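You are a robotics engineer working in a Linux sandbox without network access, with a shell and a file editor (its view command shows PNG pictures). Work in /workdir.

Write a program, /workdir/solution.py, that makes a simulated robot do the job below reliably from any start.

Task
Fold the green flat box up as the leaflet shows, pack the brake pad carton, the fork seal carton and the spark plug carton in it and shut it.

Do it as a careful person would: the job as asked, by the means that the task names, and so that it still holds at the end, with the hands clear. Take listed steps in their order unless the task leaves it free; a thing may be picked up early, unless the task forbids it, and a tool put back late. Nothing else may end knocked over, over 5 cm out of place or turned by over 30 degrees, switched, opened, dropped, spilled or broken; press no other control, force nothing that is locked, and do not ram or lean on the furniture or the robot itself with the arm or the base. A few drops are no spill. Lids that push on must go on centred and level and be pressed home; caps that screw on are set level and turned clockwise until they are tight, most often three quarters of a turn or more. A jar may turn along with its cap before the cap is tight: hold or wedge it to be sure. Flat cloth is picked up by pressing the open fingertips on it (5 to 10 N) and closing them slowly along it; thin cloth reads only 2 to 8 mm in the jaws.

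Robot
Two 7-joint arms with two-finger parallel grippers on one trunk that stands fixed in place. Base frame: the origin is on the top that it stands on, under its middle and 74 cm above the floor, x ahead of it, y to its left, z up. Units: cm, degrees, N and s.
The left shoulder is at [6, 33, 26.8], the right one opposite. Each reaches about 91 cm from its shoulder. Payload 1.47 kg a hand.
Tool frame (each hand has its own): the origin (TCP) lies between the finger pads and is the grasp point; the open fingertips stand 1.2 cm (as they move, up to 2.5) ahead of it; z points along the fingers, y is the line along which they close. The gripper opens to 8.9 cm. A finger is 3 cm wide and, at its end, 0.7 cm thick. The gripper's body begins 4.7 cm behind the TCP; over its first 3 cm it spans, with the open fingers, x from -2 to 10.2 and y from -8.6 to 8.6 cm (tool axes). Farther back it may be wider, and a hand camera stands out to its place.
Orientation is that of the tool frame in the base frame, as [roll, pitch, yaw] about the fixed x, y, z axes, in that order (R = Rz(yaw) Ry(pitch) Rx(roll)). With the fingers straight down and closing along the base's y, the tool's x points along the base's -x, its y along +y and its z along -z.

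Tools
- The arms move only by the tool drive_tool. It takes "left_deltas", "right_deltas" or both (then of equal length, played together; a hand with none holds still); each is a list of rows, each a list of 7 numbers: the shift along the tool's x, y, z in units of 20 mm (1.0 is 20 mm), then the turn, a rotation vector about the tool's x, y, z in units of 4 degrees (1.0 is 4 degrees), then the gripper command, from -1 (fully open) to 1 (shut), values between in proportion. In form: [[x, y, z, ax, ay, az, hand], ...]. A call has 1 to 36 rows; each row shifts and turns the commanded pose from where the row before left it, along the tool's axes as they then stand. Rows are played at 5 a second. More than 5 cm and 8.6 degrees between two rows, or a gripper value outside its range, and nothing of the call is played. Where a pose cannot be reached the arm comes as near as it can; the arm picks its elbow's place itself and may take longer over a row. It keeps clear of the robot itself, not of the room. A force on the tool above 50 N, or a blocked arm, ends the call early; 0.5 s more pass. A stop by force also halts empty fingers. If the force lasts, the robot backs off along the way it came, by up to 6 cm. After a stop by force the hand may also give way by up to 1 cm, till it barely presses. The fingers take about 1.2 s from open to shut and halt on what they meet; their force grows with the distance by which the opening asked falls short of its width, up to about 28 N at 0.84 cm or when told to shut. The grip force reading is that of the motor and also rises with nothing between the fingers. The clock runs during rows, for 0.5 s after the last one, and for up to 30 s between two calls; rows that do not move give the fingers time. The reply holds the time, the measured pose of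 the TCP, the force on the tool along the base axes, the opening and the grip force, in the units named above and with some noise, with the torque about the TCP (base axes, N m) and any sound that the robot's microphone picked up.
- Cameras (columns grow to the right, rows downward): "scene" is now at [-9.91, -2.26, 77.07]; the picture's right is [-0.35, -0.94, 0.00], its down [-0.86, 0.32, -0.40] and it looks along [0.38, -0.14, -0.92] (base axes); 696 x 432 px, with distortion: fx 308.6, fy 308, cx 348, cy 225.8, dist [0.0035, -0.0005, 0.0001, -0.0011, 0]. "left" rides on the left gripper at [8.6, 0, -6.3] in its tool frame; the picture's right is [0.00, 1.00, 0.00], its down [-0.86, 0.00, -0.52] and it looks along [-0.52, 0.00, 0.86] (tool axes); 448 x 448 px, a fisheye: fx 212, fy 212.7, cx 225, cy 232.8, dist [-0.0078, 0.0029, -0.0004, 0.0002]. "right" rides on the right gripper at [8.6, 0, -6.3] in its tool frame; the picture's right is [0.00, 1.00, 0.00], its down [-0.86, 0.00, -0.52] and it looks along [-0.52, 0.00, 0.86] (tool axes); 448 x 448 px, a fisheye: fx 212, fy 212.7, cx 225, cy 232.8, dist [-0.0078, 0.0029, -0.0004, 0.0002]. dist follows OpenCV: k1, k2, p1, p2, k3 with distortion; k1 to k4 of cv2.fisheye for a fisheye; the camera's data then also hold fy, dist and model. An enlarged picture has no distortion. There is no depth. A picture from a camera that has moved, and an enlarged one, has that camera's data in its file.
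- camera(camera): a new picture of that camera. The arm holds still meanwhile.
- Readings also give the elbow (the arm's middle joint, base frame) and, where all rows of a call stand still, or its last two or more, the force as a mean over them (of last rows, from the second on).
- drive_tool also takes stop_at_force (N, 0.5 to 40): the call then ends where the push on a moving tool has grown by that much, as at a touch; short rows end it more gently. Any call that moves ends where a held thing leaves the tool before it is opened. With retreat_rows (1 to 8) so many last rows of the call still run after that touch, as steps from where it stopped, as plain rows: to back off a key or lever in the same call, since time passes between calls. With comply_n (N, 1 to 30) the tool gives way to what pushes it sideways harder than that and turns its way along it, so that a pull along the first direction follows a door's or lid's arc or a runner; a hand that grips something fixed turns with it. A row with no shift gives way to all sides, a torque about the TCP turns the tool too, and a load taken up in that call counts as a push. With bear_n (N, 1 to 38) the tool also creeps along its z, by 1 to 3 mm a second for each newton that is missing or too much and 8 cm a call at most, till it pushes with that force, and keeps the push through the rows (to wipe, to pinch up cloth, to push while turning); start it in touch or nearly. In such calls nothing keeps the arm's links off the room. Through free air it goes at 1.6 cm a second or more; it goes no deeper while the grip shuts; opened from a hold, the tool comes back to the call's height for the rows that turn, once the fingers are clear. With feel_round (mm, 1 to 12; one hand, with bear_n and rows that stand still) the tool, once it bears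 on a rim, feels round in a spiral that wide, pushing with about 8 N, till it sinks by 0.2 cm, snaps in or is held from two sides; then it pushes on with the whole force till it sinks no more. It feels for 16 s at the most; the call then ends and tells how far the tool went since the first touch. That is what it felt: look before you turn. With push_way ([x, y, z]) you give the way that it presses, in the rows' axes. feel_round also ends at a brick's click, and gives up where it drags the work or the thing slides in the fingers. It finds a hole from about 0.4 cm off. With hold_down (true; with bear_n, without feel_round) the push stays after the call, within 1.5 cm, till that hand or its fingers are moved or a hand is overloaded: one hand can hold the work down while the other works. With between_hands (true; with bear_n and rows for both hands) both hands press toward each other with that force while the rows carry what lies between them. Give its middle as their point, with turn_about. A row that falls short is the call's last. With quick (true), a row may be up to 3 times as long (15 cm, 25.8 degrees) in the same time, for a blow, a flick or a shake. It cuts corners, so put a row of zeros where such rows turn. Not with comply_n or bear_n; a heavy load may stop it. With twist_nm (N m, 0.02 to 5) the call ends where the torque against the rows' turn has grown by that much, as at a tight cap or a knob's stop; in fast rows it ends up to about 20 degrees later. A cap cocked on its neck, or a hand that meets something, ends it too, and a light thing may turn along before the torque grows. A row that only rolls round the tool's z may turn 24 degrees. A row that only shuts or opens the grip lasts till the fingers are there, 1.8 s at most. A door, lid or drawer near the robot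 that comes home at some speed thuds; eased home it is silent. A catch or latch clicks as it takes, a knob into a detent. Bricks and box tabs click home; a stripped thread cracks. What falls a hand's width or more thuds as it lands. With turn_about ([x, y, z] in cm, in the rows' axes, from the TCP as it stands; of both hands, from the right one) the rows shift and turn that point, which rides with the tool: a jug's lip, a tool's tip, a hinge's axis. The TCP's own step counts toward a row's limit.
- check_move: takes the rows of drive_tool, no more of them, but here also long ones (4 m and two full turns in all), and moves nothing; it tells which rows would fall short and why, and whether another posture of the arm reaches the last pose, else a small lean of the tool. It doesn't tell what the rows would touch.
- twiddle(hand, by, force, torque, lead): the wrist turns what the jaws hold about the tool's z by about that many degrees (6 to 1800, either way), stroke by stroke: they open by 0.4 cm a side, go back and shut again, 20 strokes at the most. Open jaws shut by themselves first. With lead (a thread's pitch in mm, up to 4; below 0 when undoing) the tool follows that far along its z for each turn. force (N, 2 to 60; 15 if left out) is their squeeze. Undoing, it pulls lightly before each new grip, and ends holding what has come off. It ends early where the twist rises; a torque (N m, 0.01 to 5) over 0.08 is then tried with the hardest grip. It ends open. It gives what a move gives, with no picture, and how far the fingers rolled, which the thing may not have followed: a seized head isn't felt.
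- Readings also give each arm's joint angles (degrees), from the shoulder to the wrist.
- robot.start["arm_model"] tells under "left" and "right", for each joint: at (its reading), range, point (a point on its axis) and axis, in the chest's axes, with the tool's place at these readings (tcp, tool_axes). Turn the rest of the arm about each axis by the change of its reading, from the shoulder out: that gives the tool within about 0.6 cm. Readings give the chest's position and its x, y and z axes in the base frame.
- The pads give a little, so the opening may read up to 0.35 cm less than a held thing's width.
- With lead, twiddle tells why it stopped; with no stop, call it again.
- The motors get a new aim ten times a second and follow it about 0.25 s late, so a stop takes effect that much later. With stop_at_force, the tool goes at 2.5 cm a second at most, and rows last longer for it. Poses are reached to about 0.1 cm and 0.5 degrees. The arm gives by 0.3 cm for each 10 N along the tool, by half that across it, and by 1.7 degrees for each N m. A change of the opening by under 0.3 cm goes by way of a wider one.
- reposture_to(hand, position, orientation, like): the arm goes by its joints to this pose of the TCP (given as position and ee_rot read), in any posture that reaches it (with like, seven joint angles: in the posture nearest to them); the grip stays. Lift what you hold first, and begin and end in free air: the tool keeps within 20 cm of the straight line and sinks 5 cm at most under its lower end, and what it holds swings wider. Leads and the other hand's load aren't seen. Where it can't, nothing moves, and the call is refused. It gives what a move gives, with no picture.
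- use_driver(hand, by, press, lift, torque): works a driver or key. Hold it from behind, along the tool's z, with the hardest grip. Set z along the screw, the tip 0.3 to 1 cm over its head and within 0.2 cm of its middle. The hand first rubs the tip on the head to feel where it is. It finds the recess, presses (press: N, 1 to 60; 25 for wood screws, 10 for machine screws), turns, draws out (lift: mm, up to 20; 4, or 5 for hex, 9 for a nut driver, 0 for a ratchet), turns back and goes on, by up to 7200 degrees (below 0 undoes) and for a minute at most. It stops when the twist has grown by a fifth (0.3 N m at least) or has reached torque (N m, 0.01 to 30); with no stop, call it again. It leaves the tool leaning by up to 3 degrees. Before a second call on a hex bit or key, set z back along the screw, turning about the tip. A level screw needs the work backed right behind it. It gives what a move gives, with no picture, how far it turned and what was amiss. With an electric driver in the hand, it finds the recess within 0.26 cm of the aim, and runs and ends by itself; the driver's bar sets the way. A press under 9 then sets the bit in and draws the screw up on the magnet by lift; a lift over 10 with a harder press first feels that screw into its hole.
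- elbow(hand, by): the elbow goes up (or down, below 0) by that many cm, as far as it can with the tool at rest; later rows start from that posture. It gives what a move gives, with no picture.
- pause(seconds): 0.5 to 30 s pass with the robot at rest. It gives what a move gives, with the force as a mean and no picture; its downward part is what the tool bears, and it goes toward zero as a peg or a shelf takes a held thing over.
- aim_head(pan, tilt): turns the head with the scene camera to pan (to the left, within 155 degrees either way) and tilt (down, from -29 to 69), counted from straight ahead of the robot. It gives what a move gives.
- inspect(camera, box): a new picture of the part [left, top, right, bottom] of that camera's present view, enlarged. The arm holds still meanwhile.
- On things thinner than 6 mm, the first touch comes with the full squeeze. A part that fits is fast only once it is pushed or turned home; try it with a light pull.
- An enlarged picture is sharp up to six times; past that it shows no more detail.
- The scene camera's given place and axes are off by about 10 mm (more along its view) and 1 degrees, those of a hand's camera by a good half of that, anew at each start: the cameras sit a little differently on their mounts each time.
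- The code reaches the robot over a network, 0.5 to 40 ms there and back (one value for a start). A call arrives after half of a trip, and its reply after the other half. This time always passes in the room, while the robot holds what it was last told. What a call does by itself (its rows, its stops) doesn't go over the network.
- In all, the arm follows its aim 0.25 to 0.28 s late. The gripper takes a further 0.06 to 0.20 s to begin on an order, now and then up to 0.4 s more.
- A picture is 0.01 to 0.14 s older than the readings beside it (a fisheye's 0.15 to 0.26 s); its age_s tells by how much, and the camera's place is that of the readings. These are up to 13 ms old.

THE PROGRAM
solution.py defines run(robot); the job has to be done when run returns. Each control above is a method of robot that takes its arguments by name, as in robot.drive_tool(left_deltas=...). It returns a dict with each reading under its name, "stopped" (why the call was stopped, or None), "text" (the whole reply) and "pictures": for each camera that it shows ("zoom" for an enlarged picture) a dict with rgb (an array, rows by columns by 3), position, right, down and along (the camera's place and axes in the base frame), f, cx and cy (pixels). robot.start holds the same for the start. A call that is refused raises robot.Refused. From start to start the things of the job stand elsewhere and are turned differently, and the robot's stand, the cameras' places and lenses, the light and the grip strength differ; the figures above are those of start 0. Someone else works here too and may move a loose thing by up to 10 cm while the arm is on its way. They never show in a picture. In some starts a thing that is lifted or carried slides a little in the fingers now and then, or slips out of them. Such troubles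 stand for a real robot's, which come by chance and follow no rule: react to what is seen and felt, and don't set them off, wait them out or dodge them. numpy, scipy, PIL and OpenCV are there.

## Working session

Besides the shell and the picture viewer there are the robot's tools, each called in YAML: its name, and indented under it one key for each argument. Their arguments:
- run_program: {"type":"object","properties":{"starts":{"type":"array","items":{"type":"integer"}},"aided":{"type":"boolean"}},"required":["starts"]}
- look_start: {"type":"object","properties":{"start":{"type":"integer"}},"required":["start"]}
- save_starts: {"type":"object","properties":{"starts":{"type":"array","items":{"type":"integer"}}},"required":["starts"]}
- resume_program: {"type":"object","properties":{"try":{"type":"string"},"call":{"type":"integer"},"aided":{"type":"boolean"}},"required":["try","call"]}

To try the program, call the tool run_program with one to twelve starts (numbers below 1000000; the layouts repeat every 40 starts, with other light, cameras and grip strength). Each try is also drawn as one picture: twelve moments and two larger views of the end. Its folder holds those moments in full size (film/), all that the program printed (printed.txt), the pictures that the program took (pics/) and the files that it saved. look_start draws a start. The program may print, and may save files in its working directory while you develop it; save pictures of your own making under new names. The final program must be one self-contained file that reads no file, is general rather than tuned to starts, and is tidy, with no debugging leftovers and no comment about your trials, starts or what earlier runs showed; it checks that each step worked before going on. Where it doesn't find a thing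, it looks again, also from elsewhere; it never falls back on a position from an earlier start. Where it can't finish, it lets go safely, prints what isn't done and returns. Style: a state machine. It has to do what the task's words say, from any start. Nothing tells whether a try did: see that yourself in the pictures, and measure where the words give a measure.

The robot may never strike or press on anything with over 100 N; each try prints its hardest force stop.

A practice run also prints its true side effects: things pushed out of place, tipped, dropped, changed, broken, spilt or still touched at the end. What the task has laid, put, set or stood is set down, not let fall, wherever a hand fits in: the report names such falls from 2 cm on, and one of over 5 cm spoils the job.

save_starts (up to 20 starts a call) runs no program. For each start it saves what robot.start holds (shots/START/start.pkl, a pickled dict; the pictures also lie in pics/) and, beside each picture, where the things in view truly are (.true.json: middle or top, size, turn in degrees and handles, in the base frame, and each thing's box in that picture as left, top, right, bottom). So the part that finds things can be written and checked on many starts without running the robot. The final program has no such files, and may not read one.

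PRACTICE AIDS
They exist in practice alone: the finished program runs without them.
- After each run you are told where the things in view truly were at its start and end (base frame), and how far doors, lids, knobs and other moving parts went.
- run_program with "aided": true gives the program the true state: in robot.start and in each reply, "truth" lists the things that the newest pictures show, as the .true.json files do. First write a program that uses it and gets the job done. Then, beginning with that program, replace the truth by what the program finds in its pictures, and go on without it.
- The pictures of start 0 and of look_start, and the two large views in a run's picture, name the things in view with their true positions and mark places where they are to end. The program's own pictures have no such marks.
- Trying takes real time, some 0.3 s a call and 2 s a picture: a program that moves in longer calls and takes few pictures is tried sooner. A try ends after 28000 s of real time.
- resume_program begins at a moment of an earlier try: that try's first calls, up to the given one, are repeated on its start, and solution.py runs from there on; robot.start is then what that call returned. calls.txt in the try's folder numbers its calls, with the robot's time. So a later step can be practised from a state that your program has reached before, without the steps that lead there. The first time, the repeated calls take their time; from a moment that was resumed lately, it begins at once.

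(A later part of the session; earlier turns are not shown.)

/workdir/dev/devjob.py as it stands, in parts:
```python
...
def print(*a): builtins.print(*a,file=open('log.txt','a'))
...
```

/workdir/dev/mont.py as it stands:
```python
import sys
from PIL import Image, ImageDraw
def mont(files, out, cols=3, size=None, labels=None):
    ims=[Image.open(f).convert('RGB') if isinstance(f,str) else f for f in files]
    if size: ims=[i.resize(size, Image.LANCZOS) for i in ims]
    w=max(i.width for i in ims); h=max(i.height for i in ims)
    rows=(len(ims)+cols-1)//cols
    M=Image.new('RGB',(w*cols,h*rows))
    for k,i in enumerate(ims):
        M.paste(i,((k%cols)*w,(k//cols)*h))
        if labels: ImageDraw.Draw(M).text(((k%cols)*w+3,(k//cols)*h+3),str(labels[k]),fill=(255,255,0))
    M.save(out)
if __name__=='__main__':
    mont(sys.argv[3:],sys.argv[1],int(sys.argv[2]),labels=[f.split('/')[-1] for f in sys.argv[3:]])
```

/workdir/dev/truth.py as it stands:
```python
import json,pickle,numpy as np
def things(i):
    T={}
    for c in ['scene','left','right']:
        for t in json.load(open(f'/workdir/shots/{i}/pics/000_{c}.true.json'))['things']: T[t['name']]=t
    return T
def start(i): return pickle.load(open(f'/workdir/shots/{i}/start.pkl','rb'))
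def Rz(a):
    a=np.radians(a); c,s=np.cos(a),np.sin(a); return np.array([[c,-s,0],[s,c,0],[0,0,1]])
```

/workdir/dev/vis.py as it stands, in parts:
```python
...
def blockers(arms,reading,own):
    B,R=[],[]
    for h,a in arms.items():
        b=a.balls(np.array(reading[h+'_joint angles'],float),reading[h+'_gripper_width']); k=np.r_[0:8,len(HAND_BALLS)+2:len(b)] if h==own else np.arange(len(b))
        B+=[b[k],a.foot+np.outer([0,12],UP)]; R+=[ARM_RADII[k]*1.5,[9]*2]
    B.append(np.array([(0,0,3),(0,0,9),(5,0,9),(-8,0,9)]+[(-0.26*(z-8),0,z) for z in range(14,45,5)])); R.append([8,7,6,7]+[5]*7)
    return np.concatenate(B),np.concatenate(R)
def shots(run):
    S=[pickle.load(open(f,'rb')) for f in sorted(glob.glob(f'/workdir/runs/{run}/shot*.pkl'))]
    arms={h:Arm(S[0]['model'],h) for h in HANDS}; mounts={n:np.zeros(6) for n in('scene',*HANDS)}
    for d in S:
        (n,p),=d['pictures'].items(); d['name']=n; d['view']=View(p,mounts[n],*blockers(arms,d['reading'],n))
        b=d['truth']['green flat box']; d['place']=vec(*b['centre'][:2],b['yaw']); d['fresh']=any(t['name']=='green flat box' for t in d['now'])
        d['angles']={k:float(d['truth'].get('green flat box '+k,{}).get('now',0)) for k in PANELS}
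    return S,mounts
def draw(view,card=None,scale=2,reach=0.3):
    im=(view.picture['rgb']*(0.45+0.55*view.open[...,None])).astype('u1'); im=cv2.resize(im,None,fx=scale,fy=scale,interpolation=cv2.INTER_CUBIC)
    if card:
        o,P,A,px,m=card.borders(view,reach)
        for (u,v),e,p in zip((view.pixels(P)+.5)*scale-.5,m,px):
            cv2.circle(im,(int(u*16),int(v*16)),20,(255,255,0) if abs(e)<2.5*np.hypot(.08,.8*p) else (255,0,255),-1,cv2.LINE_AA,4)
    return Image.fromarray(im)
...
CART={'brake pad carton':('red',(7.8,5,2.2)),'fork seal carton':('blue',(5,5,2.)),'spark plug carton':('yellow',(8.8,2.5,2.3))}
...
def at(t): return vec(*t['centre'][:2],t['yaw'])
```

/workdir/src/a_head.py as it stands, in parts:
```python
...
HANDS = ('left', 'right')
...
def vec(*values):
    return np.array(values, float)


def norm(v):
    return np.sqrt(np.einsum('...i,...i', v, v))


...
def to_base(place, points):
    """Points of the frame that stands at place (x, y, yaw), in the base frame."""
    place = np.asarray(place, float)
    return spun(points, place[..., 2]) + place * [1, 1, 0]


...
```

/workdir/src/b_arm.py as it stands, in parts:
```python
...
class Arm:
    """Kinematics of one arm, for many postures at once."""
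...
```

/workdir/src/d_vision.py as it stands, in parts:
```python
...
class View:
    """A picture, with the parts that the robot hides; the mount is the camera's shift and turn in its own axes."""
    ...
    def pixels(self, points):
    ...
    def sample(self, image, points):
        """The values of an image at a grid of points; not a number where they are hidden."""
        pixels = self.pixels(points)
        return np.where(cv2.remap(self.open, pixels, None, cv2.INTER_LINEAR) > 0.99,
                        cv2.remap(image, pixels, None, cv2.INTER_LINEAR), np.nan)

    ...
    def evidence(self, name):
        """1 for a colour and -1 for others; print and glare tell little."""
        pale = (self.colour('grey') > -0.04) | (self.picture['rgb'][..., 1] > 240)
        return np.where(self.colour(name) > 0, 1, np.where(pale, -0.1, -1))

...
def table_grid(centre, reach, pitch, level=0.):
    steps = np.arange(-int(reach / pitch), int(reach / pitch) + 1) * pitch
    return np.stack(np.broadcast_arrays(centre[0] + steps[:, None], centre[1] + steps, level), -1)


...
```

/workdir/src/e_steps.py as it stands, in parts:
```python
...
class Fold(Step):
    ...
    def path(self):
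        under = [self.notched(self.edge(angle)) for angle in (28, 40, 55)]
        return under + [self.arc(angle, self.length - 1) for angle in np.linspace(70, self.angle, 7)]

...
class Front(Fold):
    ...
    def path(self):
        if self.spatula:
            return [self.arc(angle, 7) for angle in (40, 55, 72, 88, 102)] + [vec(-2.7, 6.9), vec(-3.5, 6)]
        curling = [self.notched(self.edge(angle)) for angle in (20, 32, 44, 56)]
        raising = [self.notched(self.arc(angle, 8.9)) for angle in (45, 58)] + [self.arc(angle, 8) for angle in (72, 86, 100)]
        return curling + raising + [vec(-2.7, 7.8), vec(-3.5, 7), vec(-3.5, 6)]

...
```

View /workdir/view/a.png

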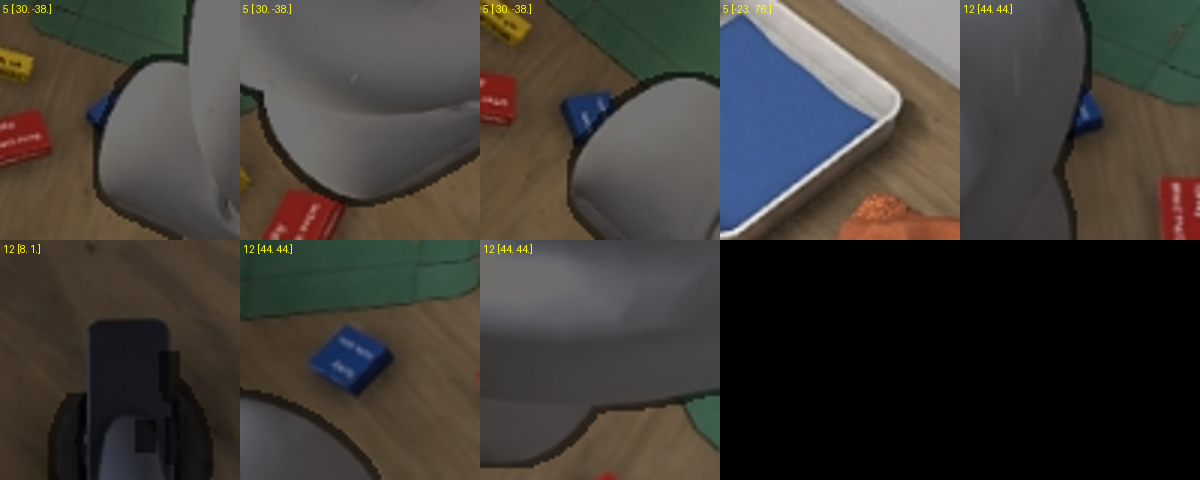

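```bash
cd /workdir; export OMP_NUM_THREADS=1 OPENBLAS_NUM_THREADS=1; cat > /tmp/x2.py <<'E'
import sys; sys.path.insert(0,'/workdir/dev')
exec(open('/workdir/dev/vis.py').read())
import truth
D=[];Y=[];MM=[]
for i in range(40):
    T=truth.things(i); st=truth.start(i); arms={h:Arm(st,h) for h in HANDS}
    b=at(T['green flat box']); D.append([norm(at(T[n])[:2]-b[:2]) if n in T else 0 for n in CART])
    for n,p in st['pictures'].items():
        v=View(p,np.zeros(6),*blockers(arms,st,n))
        if 'fork seal carton' in T:
            g=to_base(at(T['fork seal carton']),table_grid(vec(0,0),1.2,.3,2.)); y=v.sample(v.chroma[1],g)
            if np.isfinite(y).mean()>.9: Y.append((i,n[0],np.nanpercentile(y,[20,50,80]).round(2)))
        g=table_grid(vec(5,0),1.5,.5,10.5); y=cv2.remap(v.chroma[1],v.pixels(g),None,cv2.INTER_LINEAR,borderValue=np.nan)
        if np.isfinite(y).all(): MM.append((i,n[0],round(float(np.median(y)),2)))
D=np.array(D); print(D.max(0),np.sort(D.max(1))[-8:])
print(sorted(Y,key=lambda t:-t[2][1])[:14]); print(sorted(MM,key=lambda t:t[2])[:10])
E
python /tmp/x2.py
```

```text
[49.41 46.04 45.11] [41.52 41.62 42.62 44.5  44.91 45.11 46.04 49.41]
[(1, 's', array([-0.17,  0.25,  0.33])), (4, 's', array([-0.1 ,  0.14,  0.21])), (28, 's', array([-0.1 ,  0.04,  0.19])), (3, 'r', array([-0.08, -0.06, -0.04])), (39, 's', array([-0.11, -0.1 , -0.08])), (39, 'l', array([-0.12, -0.11, -0.08])), (17, 's', array([-0.33, -0.14,  0.03])), (13, 'r', array([-0.2 , -0.17, -0.1 ])), (37, 'l', array([-0.2 , -0.17, -0.14])), (12, 'r', array([-0.2 , -0.19, -0.17])), (30, 'l', array([-0.22, -0.19, -0.11])), (3, 's', array([-0.23, -0.2 , -0.17])), (16, 'r', array([-0.27, -0.2 , -0.17])), (30, 's', array([-0.22, -0.2 , -0.17]))]
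[(2, 's', -0.21), (10, 's', -0.21), (9, 's', -0.19), (14, 's', -0.18), (19, 's', -0.18), (15, 's', -0.17), (21, 's', -0.17), (22, 's', -0.17), (11, 's', -0.16), (17, 's', -0.16)]
```

```bash
cd /workdir; export OMP_NUM_THREADS=1 OPENBLAS_NUM_THREADS=1; python /tmp/w9.py 128 2>&1 | awk '$4<0.7' | head -20; cat > /tmp/x3.py <<'E'
import sys; sys.path.insert(0,'/workdir/dev')
exec(open('/workdir/dev/vis.py').read())
S,M=shots(sys.argv[1]); ims=[];L=[]
for a in sys.argv[2:]:
    k,col=a.split(':'); v=S[int(k)]['view']; ims.append(draw(v,None,1)); L.append(a)
    ims.append(Image.fromarray((128+127*v.evidence(col)*v.open).astype('u1'))); L.append('')
mont(ims,'view/a.png',4,labels=L)
E
```

```text
START 128
2 y z12 0.29 [ 0.2 -0.   0. ] 0.2s
3 y z6 0.28 [0.2 0.1 0. ] 0.2s
64 r z14 0.61 [ 0.2 -0.1  1. ] 0.2s
65 r z12 0.00 [  2.2  13.5 -16. ] 0.2s
65 b z12 0.08 [ -4.9  -0.1 -36. ] 0.1s
```

```bash
cd /workdir; export OMP_NUM_THREADS=1 OPENBLAS_NUM_THREADS=1; python /tmp/x3.py 061_start128 2:yellow 3:yellow 64:red 65:red
```

```text
(no output)
```

View /workdir/view/a.png

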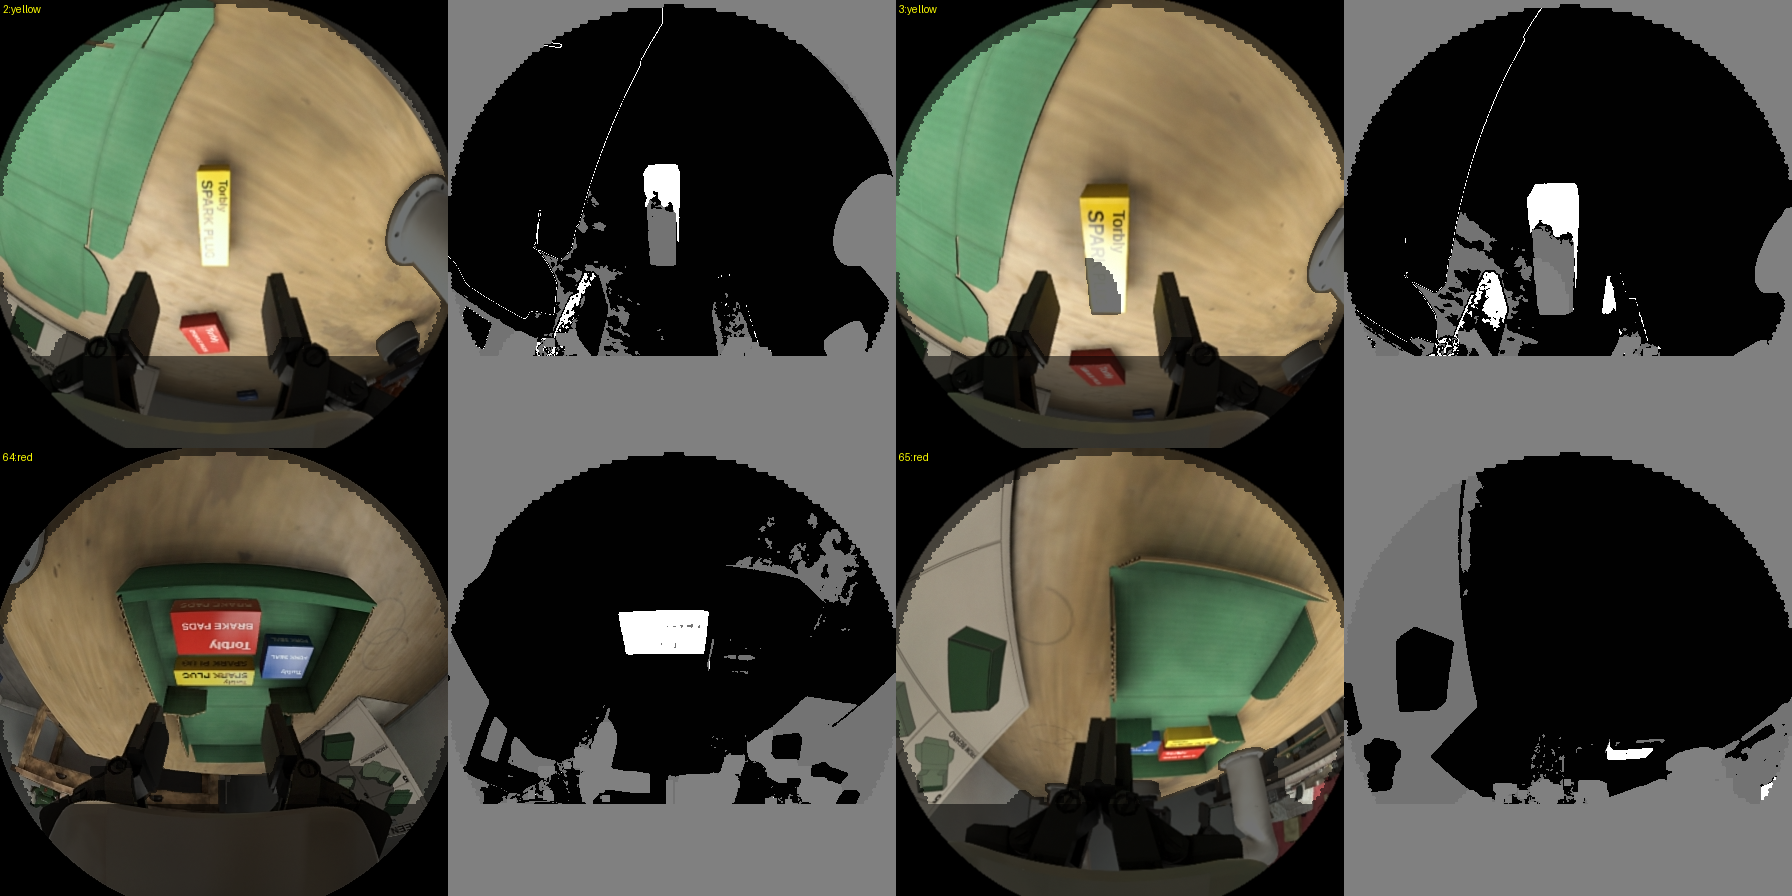

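```bash
cd /workdir; for s in 8 48 88 128 33 73 113 153; do echo "== $s $(head -1 runs/061_start$s/log.txt)"; grep -E "^ (top|left (True|False)|dragged)|heard|^fold|^pack|^slide" runs/061_start$s/log.txt | cut -c1-150; done; cat dev/p4.py dev/r1.py | head -40
```

```text
== 8 ticket 3
fold: stopped in row 2 (right hand): the force on the tool passed its limit at 50 N (the readings are from after the stop); the commanded pose is now 
 left False 0 t527 r tip[0.2 -7.9 11 ] F[-1 0 -1] H[2 1 15] w3.4 | d[0.1 -0.3] FW=52 IW=41 LFE=86 LS=88 RFE=85 RS=87 WT=56
 dragged t551 r tip[0.1 -7.9 1.2] F[-9 -8 32] H[0 2 15] w0.9 | d[0.1 -0.1] 
 left True 0 t555 r tip[-0.1 -7.8 11.2] F[-0 -0 0] H[-0 2 15] w3.0 | d[0 -0.1] IW=102 WT=77
   TEXT heard: click, click
 top True 2 t560 r tip[0.2 -8 5.1] F[-7 2 22] H[0 1 16] | d[0 -0.1] IW=96 WT=83
== 48 ticket 2
 left False 0 t522 r tip[-0.2 -7.8 11 ] F[-0 -1 1] H[0 1 15] w3.5 | d[0.3 -0.3] FW=52 IW=42 LFE=83 LS=84 RFE=85 RS=87 WT=56
 left False 0 t545 r tip[0.1 -7.9 11.1] F[-0 1 0] H[-0 2 17] w3.1 | d[0.3 -0.1] FW=52 IW=54 LFE=83 LS=84 RFE=85 RS=87 WT=56
 dragged t561 r tip[0.3 -7.9 1.1] F[-5 -6 17] H[-0 3 17] w1.1 | d[0.3 -0.1] 
 left True 0 t565 r tip[0 -7.7 10.8] F[0 0 0] H[0 3 17] w3.0 | d[0.3 -0.1] IW=103 WT=76
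   TEXT heard: click, click
 top True 2 t572 r tip[0.1 -7.9 5.1] F[-9 1 25] H[0 2 18] | d[0.3 -0.1] IW=89 LS=89 WT=90
== 88 ticket 0
 left False 0 t474 r tip[0 -7.8 10.8] F[-1 0 1] H[2 2 13] w3.5 | d[0.2 -0.4] FW=52 IW=39 LFE=85 LS=86 RFE=85 RS=87 WT=56
 left False 0 t501 r tip[0.1 -7.8 11.1] F[1 0 -1] H[-1 1 18] w3.0 | d[0.3 -0.3] IW=102 WT=77
   TEXT heard: click, click
 dragged t518 r tip[0.1 -8 1.1] F[-7 -5 18] H[-0 6 21] w1.0 | d[0.3 -0.1] 
 left True 2 t522 r tip[0 -7.8 11.1] F[1 0 0] H[-1 4 18] w3.0 | d[0.3 -0.1] IW=97
 top True 2 t528 r tip[0.1 -7.7 5 ] F[-12 -1 26] H[-0 4 20] | d[0.3 -0.1] IW=90 WT=89
== 128 ticket 1
 left False 0 t475 r tip[-0 -7.7 11.2] F[-0 1 0] H[1 1 15] w3.2 | d[0.2 -0.2] FW=52 IW=48 LFE=85 LS=87 RFE=85 RS=87 WT=56
 dragged t494 r tip[0.2 -7.8 1.1] F[-7 -1 21] H[1 3 16] w1.0 | d[0.5 0.1] IW=107 WT=74
 left True 0 t498 r tip[-0.1 -7.7 10.9] F[-1 -0 -1] H[1 3 15] w3.0 | d[0.4 0.1] IW=102 WT=77
   TEXT heard: click, click
 top True 2 t502 r tip[0.1 -7.9 5.1] F[-7 -1 23] H[1 3 15] | d[0.4 0.1] IW=97 WT=82
== 33 ticket 3
 left False 0 t492 r tip[-0 -7.8 11 ] F[-1 -0 0] H[-2 2 18] w3.6 | d[-0.1 -0.3] FW=52 IW=38 LFE=85 LS=87 RFE=85 RS=87 WT=57
 left False 0 t515 r tip[0.3 -8 11.2] F[-0 -0 -0] H[-0 4 19] w3.3 | d[-0.1 -0.4] FW=52 IW=46 LFE=85 LS=87 RFE=85 RS=87 WT=57
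 dragged t540 r tip[0 -8 1.4] F[-3 6 21] H[0 4 18] w1.0 | d[-0 -0.1] IW=104 WT=76
 left True 0 t544 r tip[-0.3 -7.8 11 ] F[-1 0 -0] H[-0 4 19] w3.0 | d[-0 -0.1] IW=101 WT=78
   TEXT heard: click, click
 top True 2 t550 r tip[-0.1 -8 5.1] F[-3 8 23] H[-0 3 18] | d[-0 -0.1] IW=97 WT=82
== 73 ticket 1
fold: the left side did not come off the table
fold: the front wall did not come off the table
fold: the front wall did not come off the table
fold: the front wall did not come off the table
== 113 ticket 2
 left False 0 t496 r tip[0 -7.9 11.1] F[-0 -0 -0] H[0 2 17] w3.6 | d[0.2 -0.4] FW=52 IW=38 LFE=84 LS=85 RFE=87 WT=55
 left False 0 t524 r tip[-0.1 -7.8 11.1] F[0 1 0] H[-0 2 18] w3.2 | d[0.1 -0.3] FW=52 IW=50 LFE=84 LS=85 RFE=87 WT=55
   TEXT heard: click, click
 dragged t544 r tip[0 -8 1.1] F[-3 4 19] H[0 4 17] w0.9 | d[0.2 -0.1] IW=100 WT=80
 left True 2 t548 r tip[-0.1 -7.7 11.1] F[0 0 -0] H[-0 3 18] w3.0 | d[0.2 -0.1] 
 top True 2 t554 r tip[0.1 -8.1 5.1] F[-3 7 26] H[-1 2 17] | d[0.2 -0.1] IW=96 WT=82
== 153 ticket 0
fold: stopped in row 3 (right hand): the force on the tool passed its limit at 50 N (the readings are from after the stop); the commanded pose is now 
fold: stopped in row 3 (right hand): the force on the tool passed its limit at 50 N (the readings are from after the stop); the commanded pose is now 
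fold: the left side did not come off the table
 left False 0 t617 r tip[-0.2 -7.7 11 ] F[1 -0 1] H[-2 3 17] w3.5 | d[0.2 -0.2] FW=52 IW=46 LFE=84 LS=85 RFE=87 WT=55
 dragged t641 r tip[0.1 -8 1.6] F[-5 3 19] H[-2 3 18] w1.0 | d[0.2 -0.2] 
 left True 0 t645 r tip[0.2 -7.5 11.3] F[-1 0 0] H[-1 3 19] w3.0 | d[0.2 -0.2] IW=103 WT=76
   TEXT heard: click, click
 top True 2 t652 r tip[0 -8 5.1] F[-2 9 26] H[-3 2 17] | d[0.2 -0.2] IW=97 WT=82
def run(robot):
    p=P(robot); b=p.b; h='right'
    p.stance.worker=h
    yaw=p.place[2]; inward=azimuth(b.arms[h].foot-p.place*[1,1,0])-yaw
    R=attitude(inward,0 if p.place[0]>40 else 25,180)
    for F in (6,11,18):
        p.hold(h,(0,6,CARD),R,F); out=f'F{F}:'
        for step in (0.25,0.5,1.0):
            stops=0; slip=[]
            for i in range(4):
                p.locate(); t0=p.tip(h)
                if b.shift(h,heading(yaw+(180,0,270,90)[i])*5,step): stops+=1
                p.locate(); slip.append(round(float(norm((p.tip(h)-t0)[:2])),1)); f=b.force(h)[2]
                if abs(f-F)>4: b.press(h,[(-UP,F)])
            out+=f'\n  v{step*5} stops {stops} slip {slip} Fz {f} yaw {p.place[2]}'
        print(out)
        b.rise(h); b.call('camera',camera=h); p.locate()
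PLANS={}
PLAN=[('RS', [[45.0, -57.0, -42.0], [45.0, -54.0, -42.0], [45.0, -51.0, -42.0], [42.0, -48.0, -42.0], [39.0, -45.0, -42.0], [36.0, -42.0, -42.0]]), ('LS', [[36.0, -42.0, -42.0], [36.0, -42.0, -52.0], [36.0, -42.0, -62.0], [36.0, -42.0, -72.0], [36.0, -42.0, -82.0], [36.0, -42.0, -92.0], [36.0, -42.0, -102.0], [39.0, -39.0, -102.0]]), ('LFE', [[39.0, -39.0, -102.0]]), ('RFE', [[39.0, -39.0, -102.0]]), ('RBE', [[39.0, -39.0, -102.0]]), ('LBE', [[39.0, -39.0, -102.0], [39.0, -39.0, -92.0], [36.0, -42.0, -92.0], [36.0, -42.0, -82.0], [36.0, -42.0, -72.0], [36.0, -42.0, -62.0], [36.0, -42.0, -52.0], [36.0, -42.0, -42.0], [36.0, -42.0, -32.0], [36.0, -42.0, -22.0], [36.0, -42.0, -12.0], [36.0, -39.0, -12.0], [36.0, -36.0, -12.0], [33.0, -33.0, -12.0], [33.0, -30.0, -12.0]]), ('FW', [[33.0, -30.0, -12.0]]), ('LLW', [[33.0, -30.0, -12.0]]), ('RLW', [[33.0, -30.0, -12.0], [30.0, -30.0, -12.0], [30.0, -30.0, -22.0], [27.0, -30.0, -22.0], [27.0, -30.0, -32.0], [27.0, -30.0, -42.0], [27.0, -30.0, -52.0], [27.0, -30.0, -62.0], [27.0, -30.0, -72.0], [27.0, -30.0, -82.0], [27.0, -30.0, -92.0], [27.0, -27.0, -92.0], [27.0, -27.0, -102.0], [27.0, -27.0, -112.0], [27.0, -27.0, -122.0], [30.0, -24.0, -122.0], [33.0, -21.0, -122.0]]), ('LF', [[33.0, -21.0, -122.0]]), ('C', [[33.0, -21.0, -122.0]]), ('L', [[33.0, -21.0, -122.0]])]
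PLANS[8]=([45.3, -57.2],[75.3, -17.6],{'brake pad carton': [38.1, -23.2, 88.0], 'fork seal carton': [49.4, -25.4, -25.0], 'spark plug carton': [31.3, -40.5, 74.0]},PLAN)
PLAN=[('LS', [[48.0, -66.0, -75.0], [45.0, -63.0, -75.0], [45.0, -60.0, -75.0], [45.0, -57.0, -75.0], [45.0, -54.0, -75.0], [45.0, -51.0, -75.0], [42.0, -48.0, -75.0], [39.0, -45.0, -75.0], [36.0, -42.0, -75.0]]), ('RS', [[36.0, -42.0, -75.0]]), ('RFE', [[36.0, -42.0, -75.0]]), ('LFE', [[36.0, -42.0, -75.0], [36.0, -42.0, -65.0], [36.0, -42.0, -55.0], [36.0, -42.0, -45.0], [36.0, -42.0, -35.0], [36.0, -42.0, -25.0], [36.0, -42.0, -15.0], [36.0, -42.0, -5.0], [36.0, -42.0, 5.0], [36.0, -42.0, 15.0], [36.0, -42.0, 25.0], [39.0, -39.0, 25.0], [39.0, -39.0, 35.0], [42.0, -36.0, 35.0], [42.0, -36.0, 45.0], [45.0, -33.0, 45.0], [45.0, -33.0, 55.0], [45.0, -33.0, 65.0]]), ('LBE', [[45.0, -33.0, 65.0]]), ('RBE', [[45.0, -33.0, 65.0]]), ('FW', [[45.0, -33.0, 65.0]]), ('LLW', [[45.0, -33.0, 65.0], [48.0, -36.0, 65.0], [48.0, -36.0, 75.0], [48.0, -36.0, 85.0], [51.0, -39.0, 85.0]]), ('RLW', [[51.0, -39.0, 85.0]]), ('LF', [[51.0, -39.0, 85.0], [51.0, -36.0, 85.0], [51.0, -36.0, 95.0], [51.0, -36.0, -255.0], [51.0, -36.0, -245.0], [51.0, -36.0, -235.0], [51.0, -36.0, -225.0], [51.0, -36.0, -215.0], [51.0, -36.0, -205.0], [51.0, -36.0, -195.0], [51.0, -36.0, -185.0], [48.0, -33.0, -185.0], [45.0, -30.0, -185.0], [42.0, -27.0, -185.0], [39.0, -24.0, -185.0]]), ('C', [[39.0, -24.0, -185.0]]), ('L', [[39.0, -24.0, -185.0]])]
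PLANS[33]=([48.3, -64.9],None,{'brake pad carton': [49.5, -15.5, -108.0], 'fork seal carton': [36.7, -31.5, 80.0], 'spark plug carton': [36.5, -46.3, 159.0]},PLAN)
def run(robot):
    box=next((t['centre'][:2] for t in robot.start['truth'] if t['name']=='green flat box'),[0,0])
    Dev.START=min(PLANS,key=lambda i:norm(vec(*PLANS[i][0])-box)); Dev.patience=2
    Dev.patience=4; Dev.MAXTIME=2700
    k=ticket('b%d'%Dev.START); Front.spatula=bool(k%2); print('ticket',k)
    _,Dev.LEAF,Dev.CARTONS,Dev.PLAN=PLANS[Dev.START]
    Dev(robot).run()
```

```bash
cd /workdir; grep -n -B32 -A6 "left side did not" runs/061_start153/log.txt | cut -c1-150; echo; grep -n -B26 -A42 "left side did not" runs/061_start73/log.txt | cut -c1-150
```

```text
1-ticket 0
2-t0 #0 == clear_way left side [ 48.3 -64.9 -75. ]
3-   STOP row 8 (right hand): the force on the tool changed by as much as was asked;
4-t28 #16 == clear_way left side [ 48.3 -64.9 -75. ]
5-   STOP row 9 (right hand): the force on the tool changed by as much as was asked;
6-t49 #30 == clear_way left side [ 48.3 -64.9 -75. ]
7-t75 #45 == slide left side [ 48.3 -64.9 -75. ]
8-t100 #65 == slide left side [ 39.1 -46.4 -75. ]
9-t110 #75 == calibrate left side [ 37.  -43.2 -74. ]
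10-t136 #95 == fold left side [ 37.  -43.2 -74. ]
11- edge t162 l tip[-15 0 0.1] F[-10 1 4] H[4 0 12] | d[0 0] 
12- lost 25 t166 l tip[-13.7 -0 2.3] F[-1 -0 -0] H[5 -1 13] | d[0.3 0 ] 
13- edge t175 l tip[-14.8 0.3 0 ] F[-10 0 4] H[6 0 12] | d[0.2 0 ] 
14-   STOP row 3 (right hand): the force on the tool passed its limit at 50 N (the re
15-fold: stopped in row 3 (right hand): the force on the tool passed its limit at 50 N (the readings are from after the stop); the commanded pose is n
16-t182 #133 == fold left side [ 37.2 -43.8 -74. ]
17- edge t202 l tip[-15.1 0 0 ] F[-10 0 2] H[4 -2 16] | d[-0.1 0 ] 
18-   STOP row 3 (right hand): the force on the tool passed its limit at 50 N (the re
19-fold: stopped in row 3 (right hand): the force on the tool passed its limit at 50 N (the readings are from after the stop); the commanded pose is n
20-t207 #163 == fold left side [ 37.3 -44.  -73. ]
21- edge t227 l tip[-15.1 0.3 0.1] F[-11 -0 5] H[2 -0 14] | d[0 0] 
22- lost 25 t231 l tip[-13.7 0.2 2.1] F[1 -0 2] H[5 -0 12] | d[0.4 0.1] 
23- edge t240 l tip[-14.6 0.1 0.1] F[-9 0 2] H[4 -1 12] | d[0.4 0.1] 
24- lost 16 t242 l tip[-13.6 -0 1.6] F[-1 0 0] H[5 -1 13] | d[0.7 0.1] 
25- edge t253 l tip[-14.4 0.1 0.1] F[-10 1 3] H[4 -1 12] | d[0.6 0.1] 
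26- lost 25 t256 l tip[-13 0 2.2] F[-0 -1 -0] H[5 1 11] | d[1 0.1] 
27- edge t267 l tip[-14.1 0 0.1] F[-10 0 3] H[5 -0 13] | d[1 0.1] 
28- lost 16 t269 l tip[-13.1 0 1.8] F[-0 -0 0] H[4 -1 13] | d[1.2 0.2] 
29:fold: the left side did not come off the table
30-t275 #228 == slide left side [ 37.7 -45.  -72. ]
31-t290 #242 == fold left side [ 36.6 -42.6 -72. ]
32- edge t312 l tip[-15 -0.1 0.1] F[-9 -0 3] H[4 2 14] | d[0 0] 
33- lost 25 t316 l tip[-13.7 -0.1 2.2] F[0 -0 -0] H[5 1 13] | d[0.4 -0 ] 
34- edge t327 l tip[-14.7 0.1 0.1] F[-10 1 2] H[5 0 13] | d[0.4 -0 ] 
35- prised t332 l tip[-12.7 0.1 3.7] F[-9 -2 5] H[8 1 13] | d[0.5 -0.1] LS=51

1-ticket 1
2-t0 #0 == clear_way left side [ 48.3 -64.9 -75. ]
3-   STOP row 8 (right hand): the force on the tool changed by as much as was asked;
4-t26 #15 == clear_way left side [ 48.3 -64.9 -75. ]
5-   STOP row 8 (right hand): the force on the tool changed by as much as was asked;
6-t48 #29 == clear_way left side [ 48.3 -64.9 -75. ]
7-   STOP row 8 (right hand): the force on the tool changed by as much as was asked;
8-t74 #44 == slide left side [ 48.3 -64.9 -75. ]
9-t97 #63 == slide left side [ 39.  -46.4 -75. ]
10-t109 #76 == calibrate left side [ 36.7 -42.9 -75. ]
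11-t135 #96 == fold left side [ 36.7 -42.9 -75. ]
12- edge t161 l tip[-15 0.1 0.1] F[-11 1 4] H[3 -0 13] | d[0 0.1] 
13- lost 25 t165 l tip[-13.7 0.1 2.3] F[-1 -0 0] H[4 1 12] | d[0.3 0.1] 
14- edge t177 l tip[-14.7 0.2 0 ] F[-9 0 4] H[4 1 13] | d[0.3 0.1] 
15- lost 16 t179 l tip[-13.8 0.1 1.6] F[0 1 -0] H[5 -0 12] | d[0.5 0.1] 
16- edge t190 l tip[-14.5 0.1 0.1] F[-12 -2 4] H[4 0 12] | d[0.5 0.1] 
17- lost 25 t194 l tip[-13.2 0.2 2.2] F[-0 1 -0] H[5 1 11] | d[0.8 0.1] 
18- edge t206 l tip[-14.1 0.1 0.1] F[-10 1 4] H[5 0 12] | d[0.9 0.2] 
19- lost 16 t208 l tip[-13.1 0.1 1.4] F[-1 -0 -0] H[5 -0 12] | d[1.2 0.2] 
20:fold: the left side did not come off the table
21-t214 #165 == fold left side [ 37.1 -43.9 -75. ]
22- edge t235 l tip[-15 0 0] F[-11 -0 4] H[5 0 15] | d[0 0] 
23- prised t241 l tip[-13.2 0.1 3.5] F[-10 1 5] H[7 1 11] | d[0.2 -0.1] LS=48
24- set t244 l tip[-16.2 0.1 0.6] F[-0 0 1] H[5 -0 14] | d[0.1 -0 ] LS=20
25- felt 152 11.0 t252 l tip[-7.3 -0.1 2 ] F[-10 1 7] H[6 0 14] | d[0.1 -0 ] LBE=-18 LFE=-18 LS=143
26- held t258 l tip[-6.9 -0.1 2 ] F[-11 -1 6] H[5 -1 14] | d[0.3 0 ] LBE=-28 LFE=-28 LS=146
27- left t260 l tip[-13.2 -0.2 8.7] F[0 0 0] H[6 -0 14] | d[0.3 0 ] LBE=-12 LFE=-12 LS=86
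28-t261 #201 == fold right side [ 37.1 -43.9 -75. ]
29- edge t284 r tip[15.7 0.1 0.1] F[10 2 1] H[-5 -0 15] | d[0.7 0 ] LS=83
30- prised t289 r tip[13.9 0.1 3.7] F[8 -3 5] H[-6 -1 14] | d[0.6 -0.1] RS=50
31- set t293 r tip[16.1 0 0.9] F[0 0 -0] H[-5 -1 15] | d[0.7 0 ] RS=21
32- felt 152 11.7 t300 r tip[7.7 -0 2.2] F[9 -1 8] H[-4 -0 15] | d[0.7 0 ] RBE=-22 RFE=-22 RS=144
33- held t307 r tip[7.2 0.1 1.8] F[7 -1 6] H[-4 0 15] | d[0.6 0 ] RBE=-59 RFE=-59 RS=155
34- left t309 r tip[13.1 -0 8.7] F[-0 -0 1] H[-5 -0 14] | d[0.6 0 ] RBE=-28 RFE=-28 RS=90
35-t310 #233 == fold right front ear [ 37.1 -44.  -75. ]
36- held t324 r tip[6.3 -6.2 1.2] F[0 -7 3] H[-0 4 10] | d[0.4 2 ] RFE=94 RS=94
37- left t326 r tip[ 7.7 -10.9 8.8] F[-1 -0 1] H[0 4 10] | d[0.4 2 ] RFE=53 RS=90
38-t327 #244 == slide left front ear [ 37.1 -44.  -75. ]
39-t350 #255 == fold left front ear [ 45.3 -32.9  65. ]
40- held t375 r tip[-6.5 -6.1 1.6] F[1 -0 -0] H[-1 0 9] | d[0 0] LFE=146
41- left t377 r tip[-8 -11 9] F[-1 0 0] H[-0 -0 8] | d[0 0] LFE=84
42-t378 #272 == fold left back ear [ 45.3 -32.9  65. ]
43- held t391 r tip[-6.5 6.1 1.3] F[0 1 0] H[0 0 8] | d[0 0] LBE=142 LS=84
44- left t393 r tip[-7.8 11.5 8.6] F[-1 -0 -0] H[-1 -1 8] | d[0 0] LBE=82
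45-t394 #280 == fold right back ear [ 45.3 -32.9  65. ]
46- held t420 l tip[6.8 5.9 1.7] F[-1 0 -0] H[0 0 12] | d[0 0] RBE=152 RS=84
47- left t422 l tip[8 10.9 9.3] F[0 0 0] H[-0 1 11] | d[0 0] RBE=88
48-t423 #298 == fold front wall [ 45.3 -32.8  65. ]
49- edge t443 r tip[-0.2 -19 0 ] F[ 1 -11 2] H[0 4 16] | d[-0.1 -0.2] 
50- prised t450 r tip[-0.3 -16.8 4.6] F[0 -7 3] H[1 4 17] | d[-0.1 -0.2] FW=4 IW=15 WT=37
51- first t453 r tip[-0.2 -19.9 4.5] F[0 0 -0] H[1 4 16] | d[-0.1 -0.2] FW=0 IW=-1 WT=13
52- edge t459 r tip[-0.1 -19.6 0.5] F[ 1 -10 3] H[0 5 17] | d[-0.2 -0.1] IW=2 WT=16
53- prised t467 r tip[-0.1 -15.6 4.7] F[0 -4 2] H[0 5 16] | d[-0.2 -0.1] FW=7 IW=12 WT=61
54- set t472 r tip[ 0 -16.5 3.4] F[0 -0 -1] H[-0 4 16] w7.0 | d[-0.2 -0.1] FW=0 IW=0 WT=28
55- scoop t474 r tip[-0 -16.5 2.6] F[0 1 -0] H[-1 4 16] w7.0 | d[-0.2 -0.1] 
56- scoop t475 r tip[-0 -14.3 2.7] F[1 -0 -1] H[-1 4 17] w7.0 | d[-0.2 -0.1] 
57- scoop t476 r tip[ 0 -13.7 2.9] F[0 -1 -1] H[0 5 17] w7.0 | d[-0.2 -0.1] 
58- scoop t477 r tip[-0 -12.9 3.8] F[-0 -0 0] H[-1 4 16] w7.0 | d[-0.2 -0.1] FW=4 IW=2 WT=34
59- scoop t478 r tip[ 0.1 -11.9 4.8] F[-0 -2 -1] H[0 4 16] w7.0 | d[-0.2 -0.1] FW=7 IW=5 WT=43
60- scoop t479 r tip[ 0.1 -12.3 5.3] F[0 -2 -4] H[-0 5 18] w4.1 | d[-0.2 -0.1] t1 FW=13 WT=51
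61- scoop t480 r tip[ 0 -11.3 6.4] F[0 -4 -3] H[1 6 19] w4.1 | d[-0.3 -0.1] t2 BW=2 FW=19 IW=8 RBE=89 RFE=55 RS=79 WT=58
62- scoop t482 r tip[ 0.1 -10 7.5] F[-0 -3 -2] H[-1 4 18] w4.1 | d[-0.3 -0.1] t1 FW=21 WT=75
```

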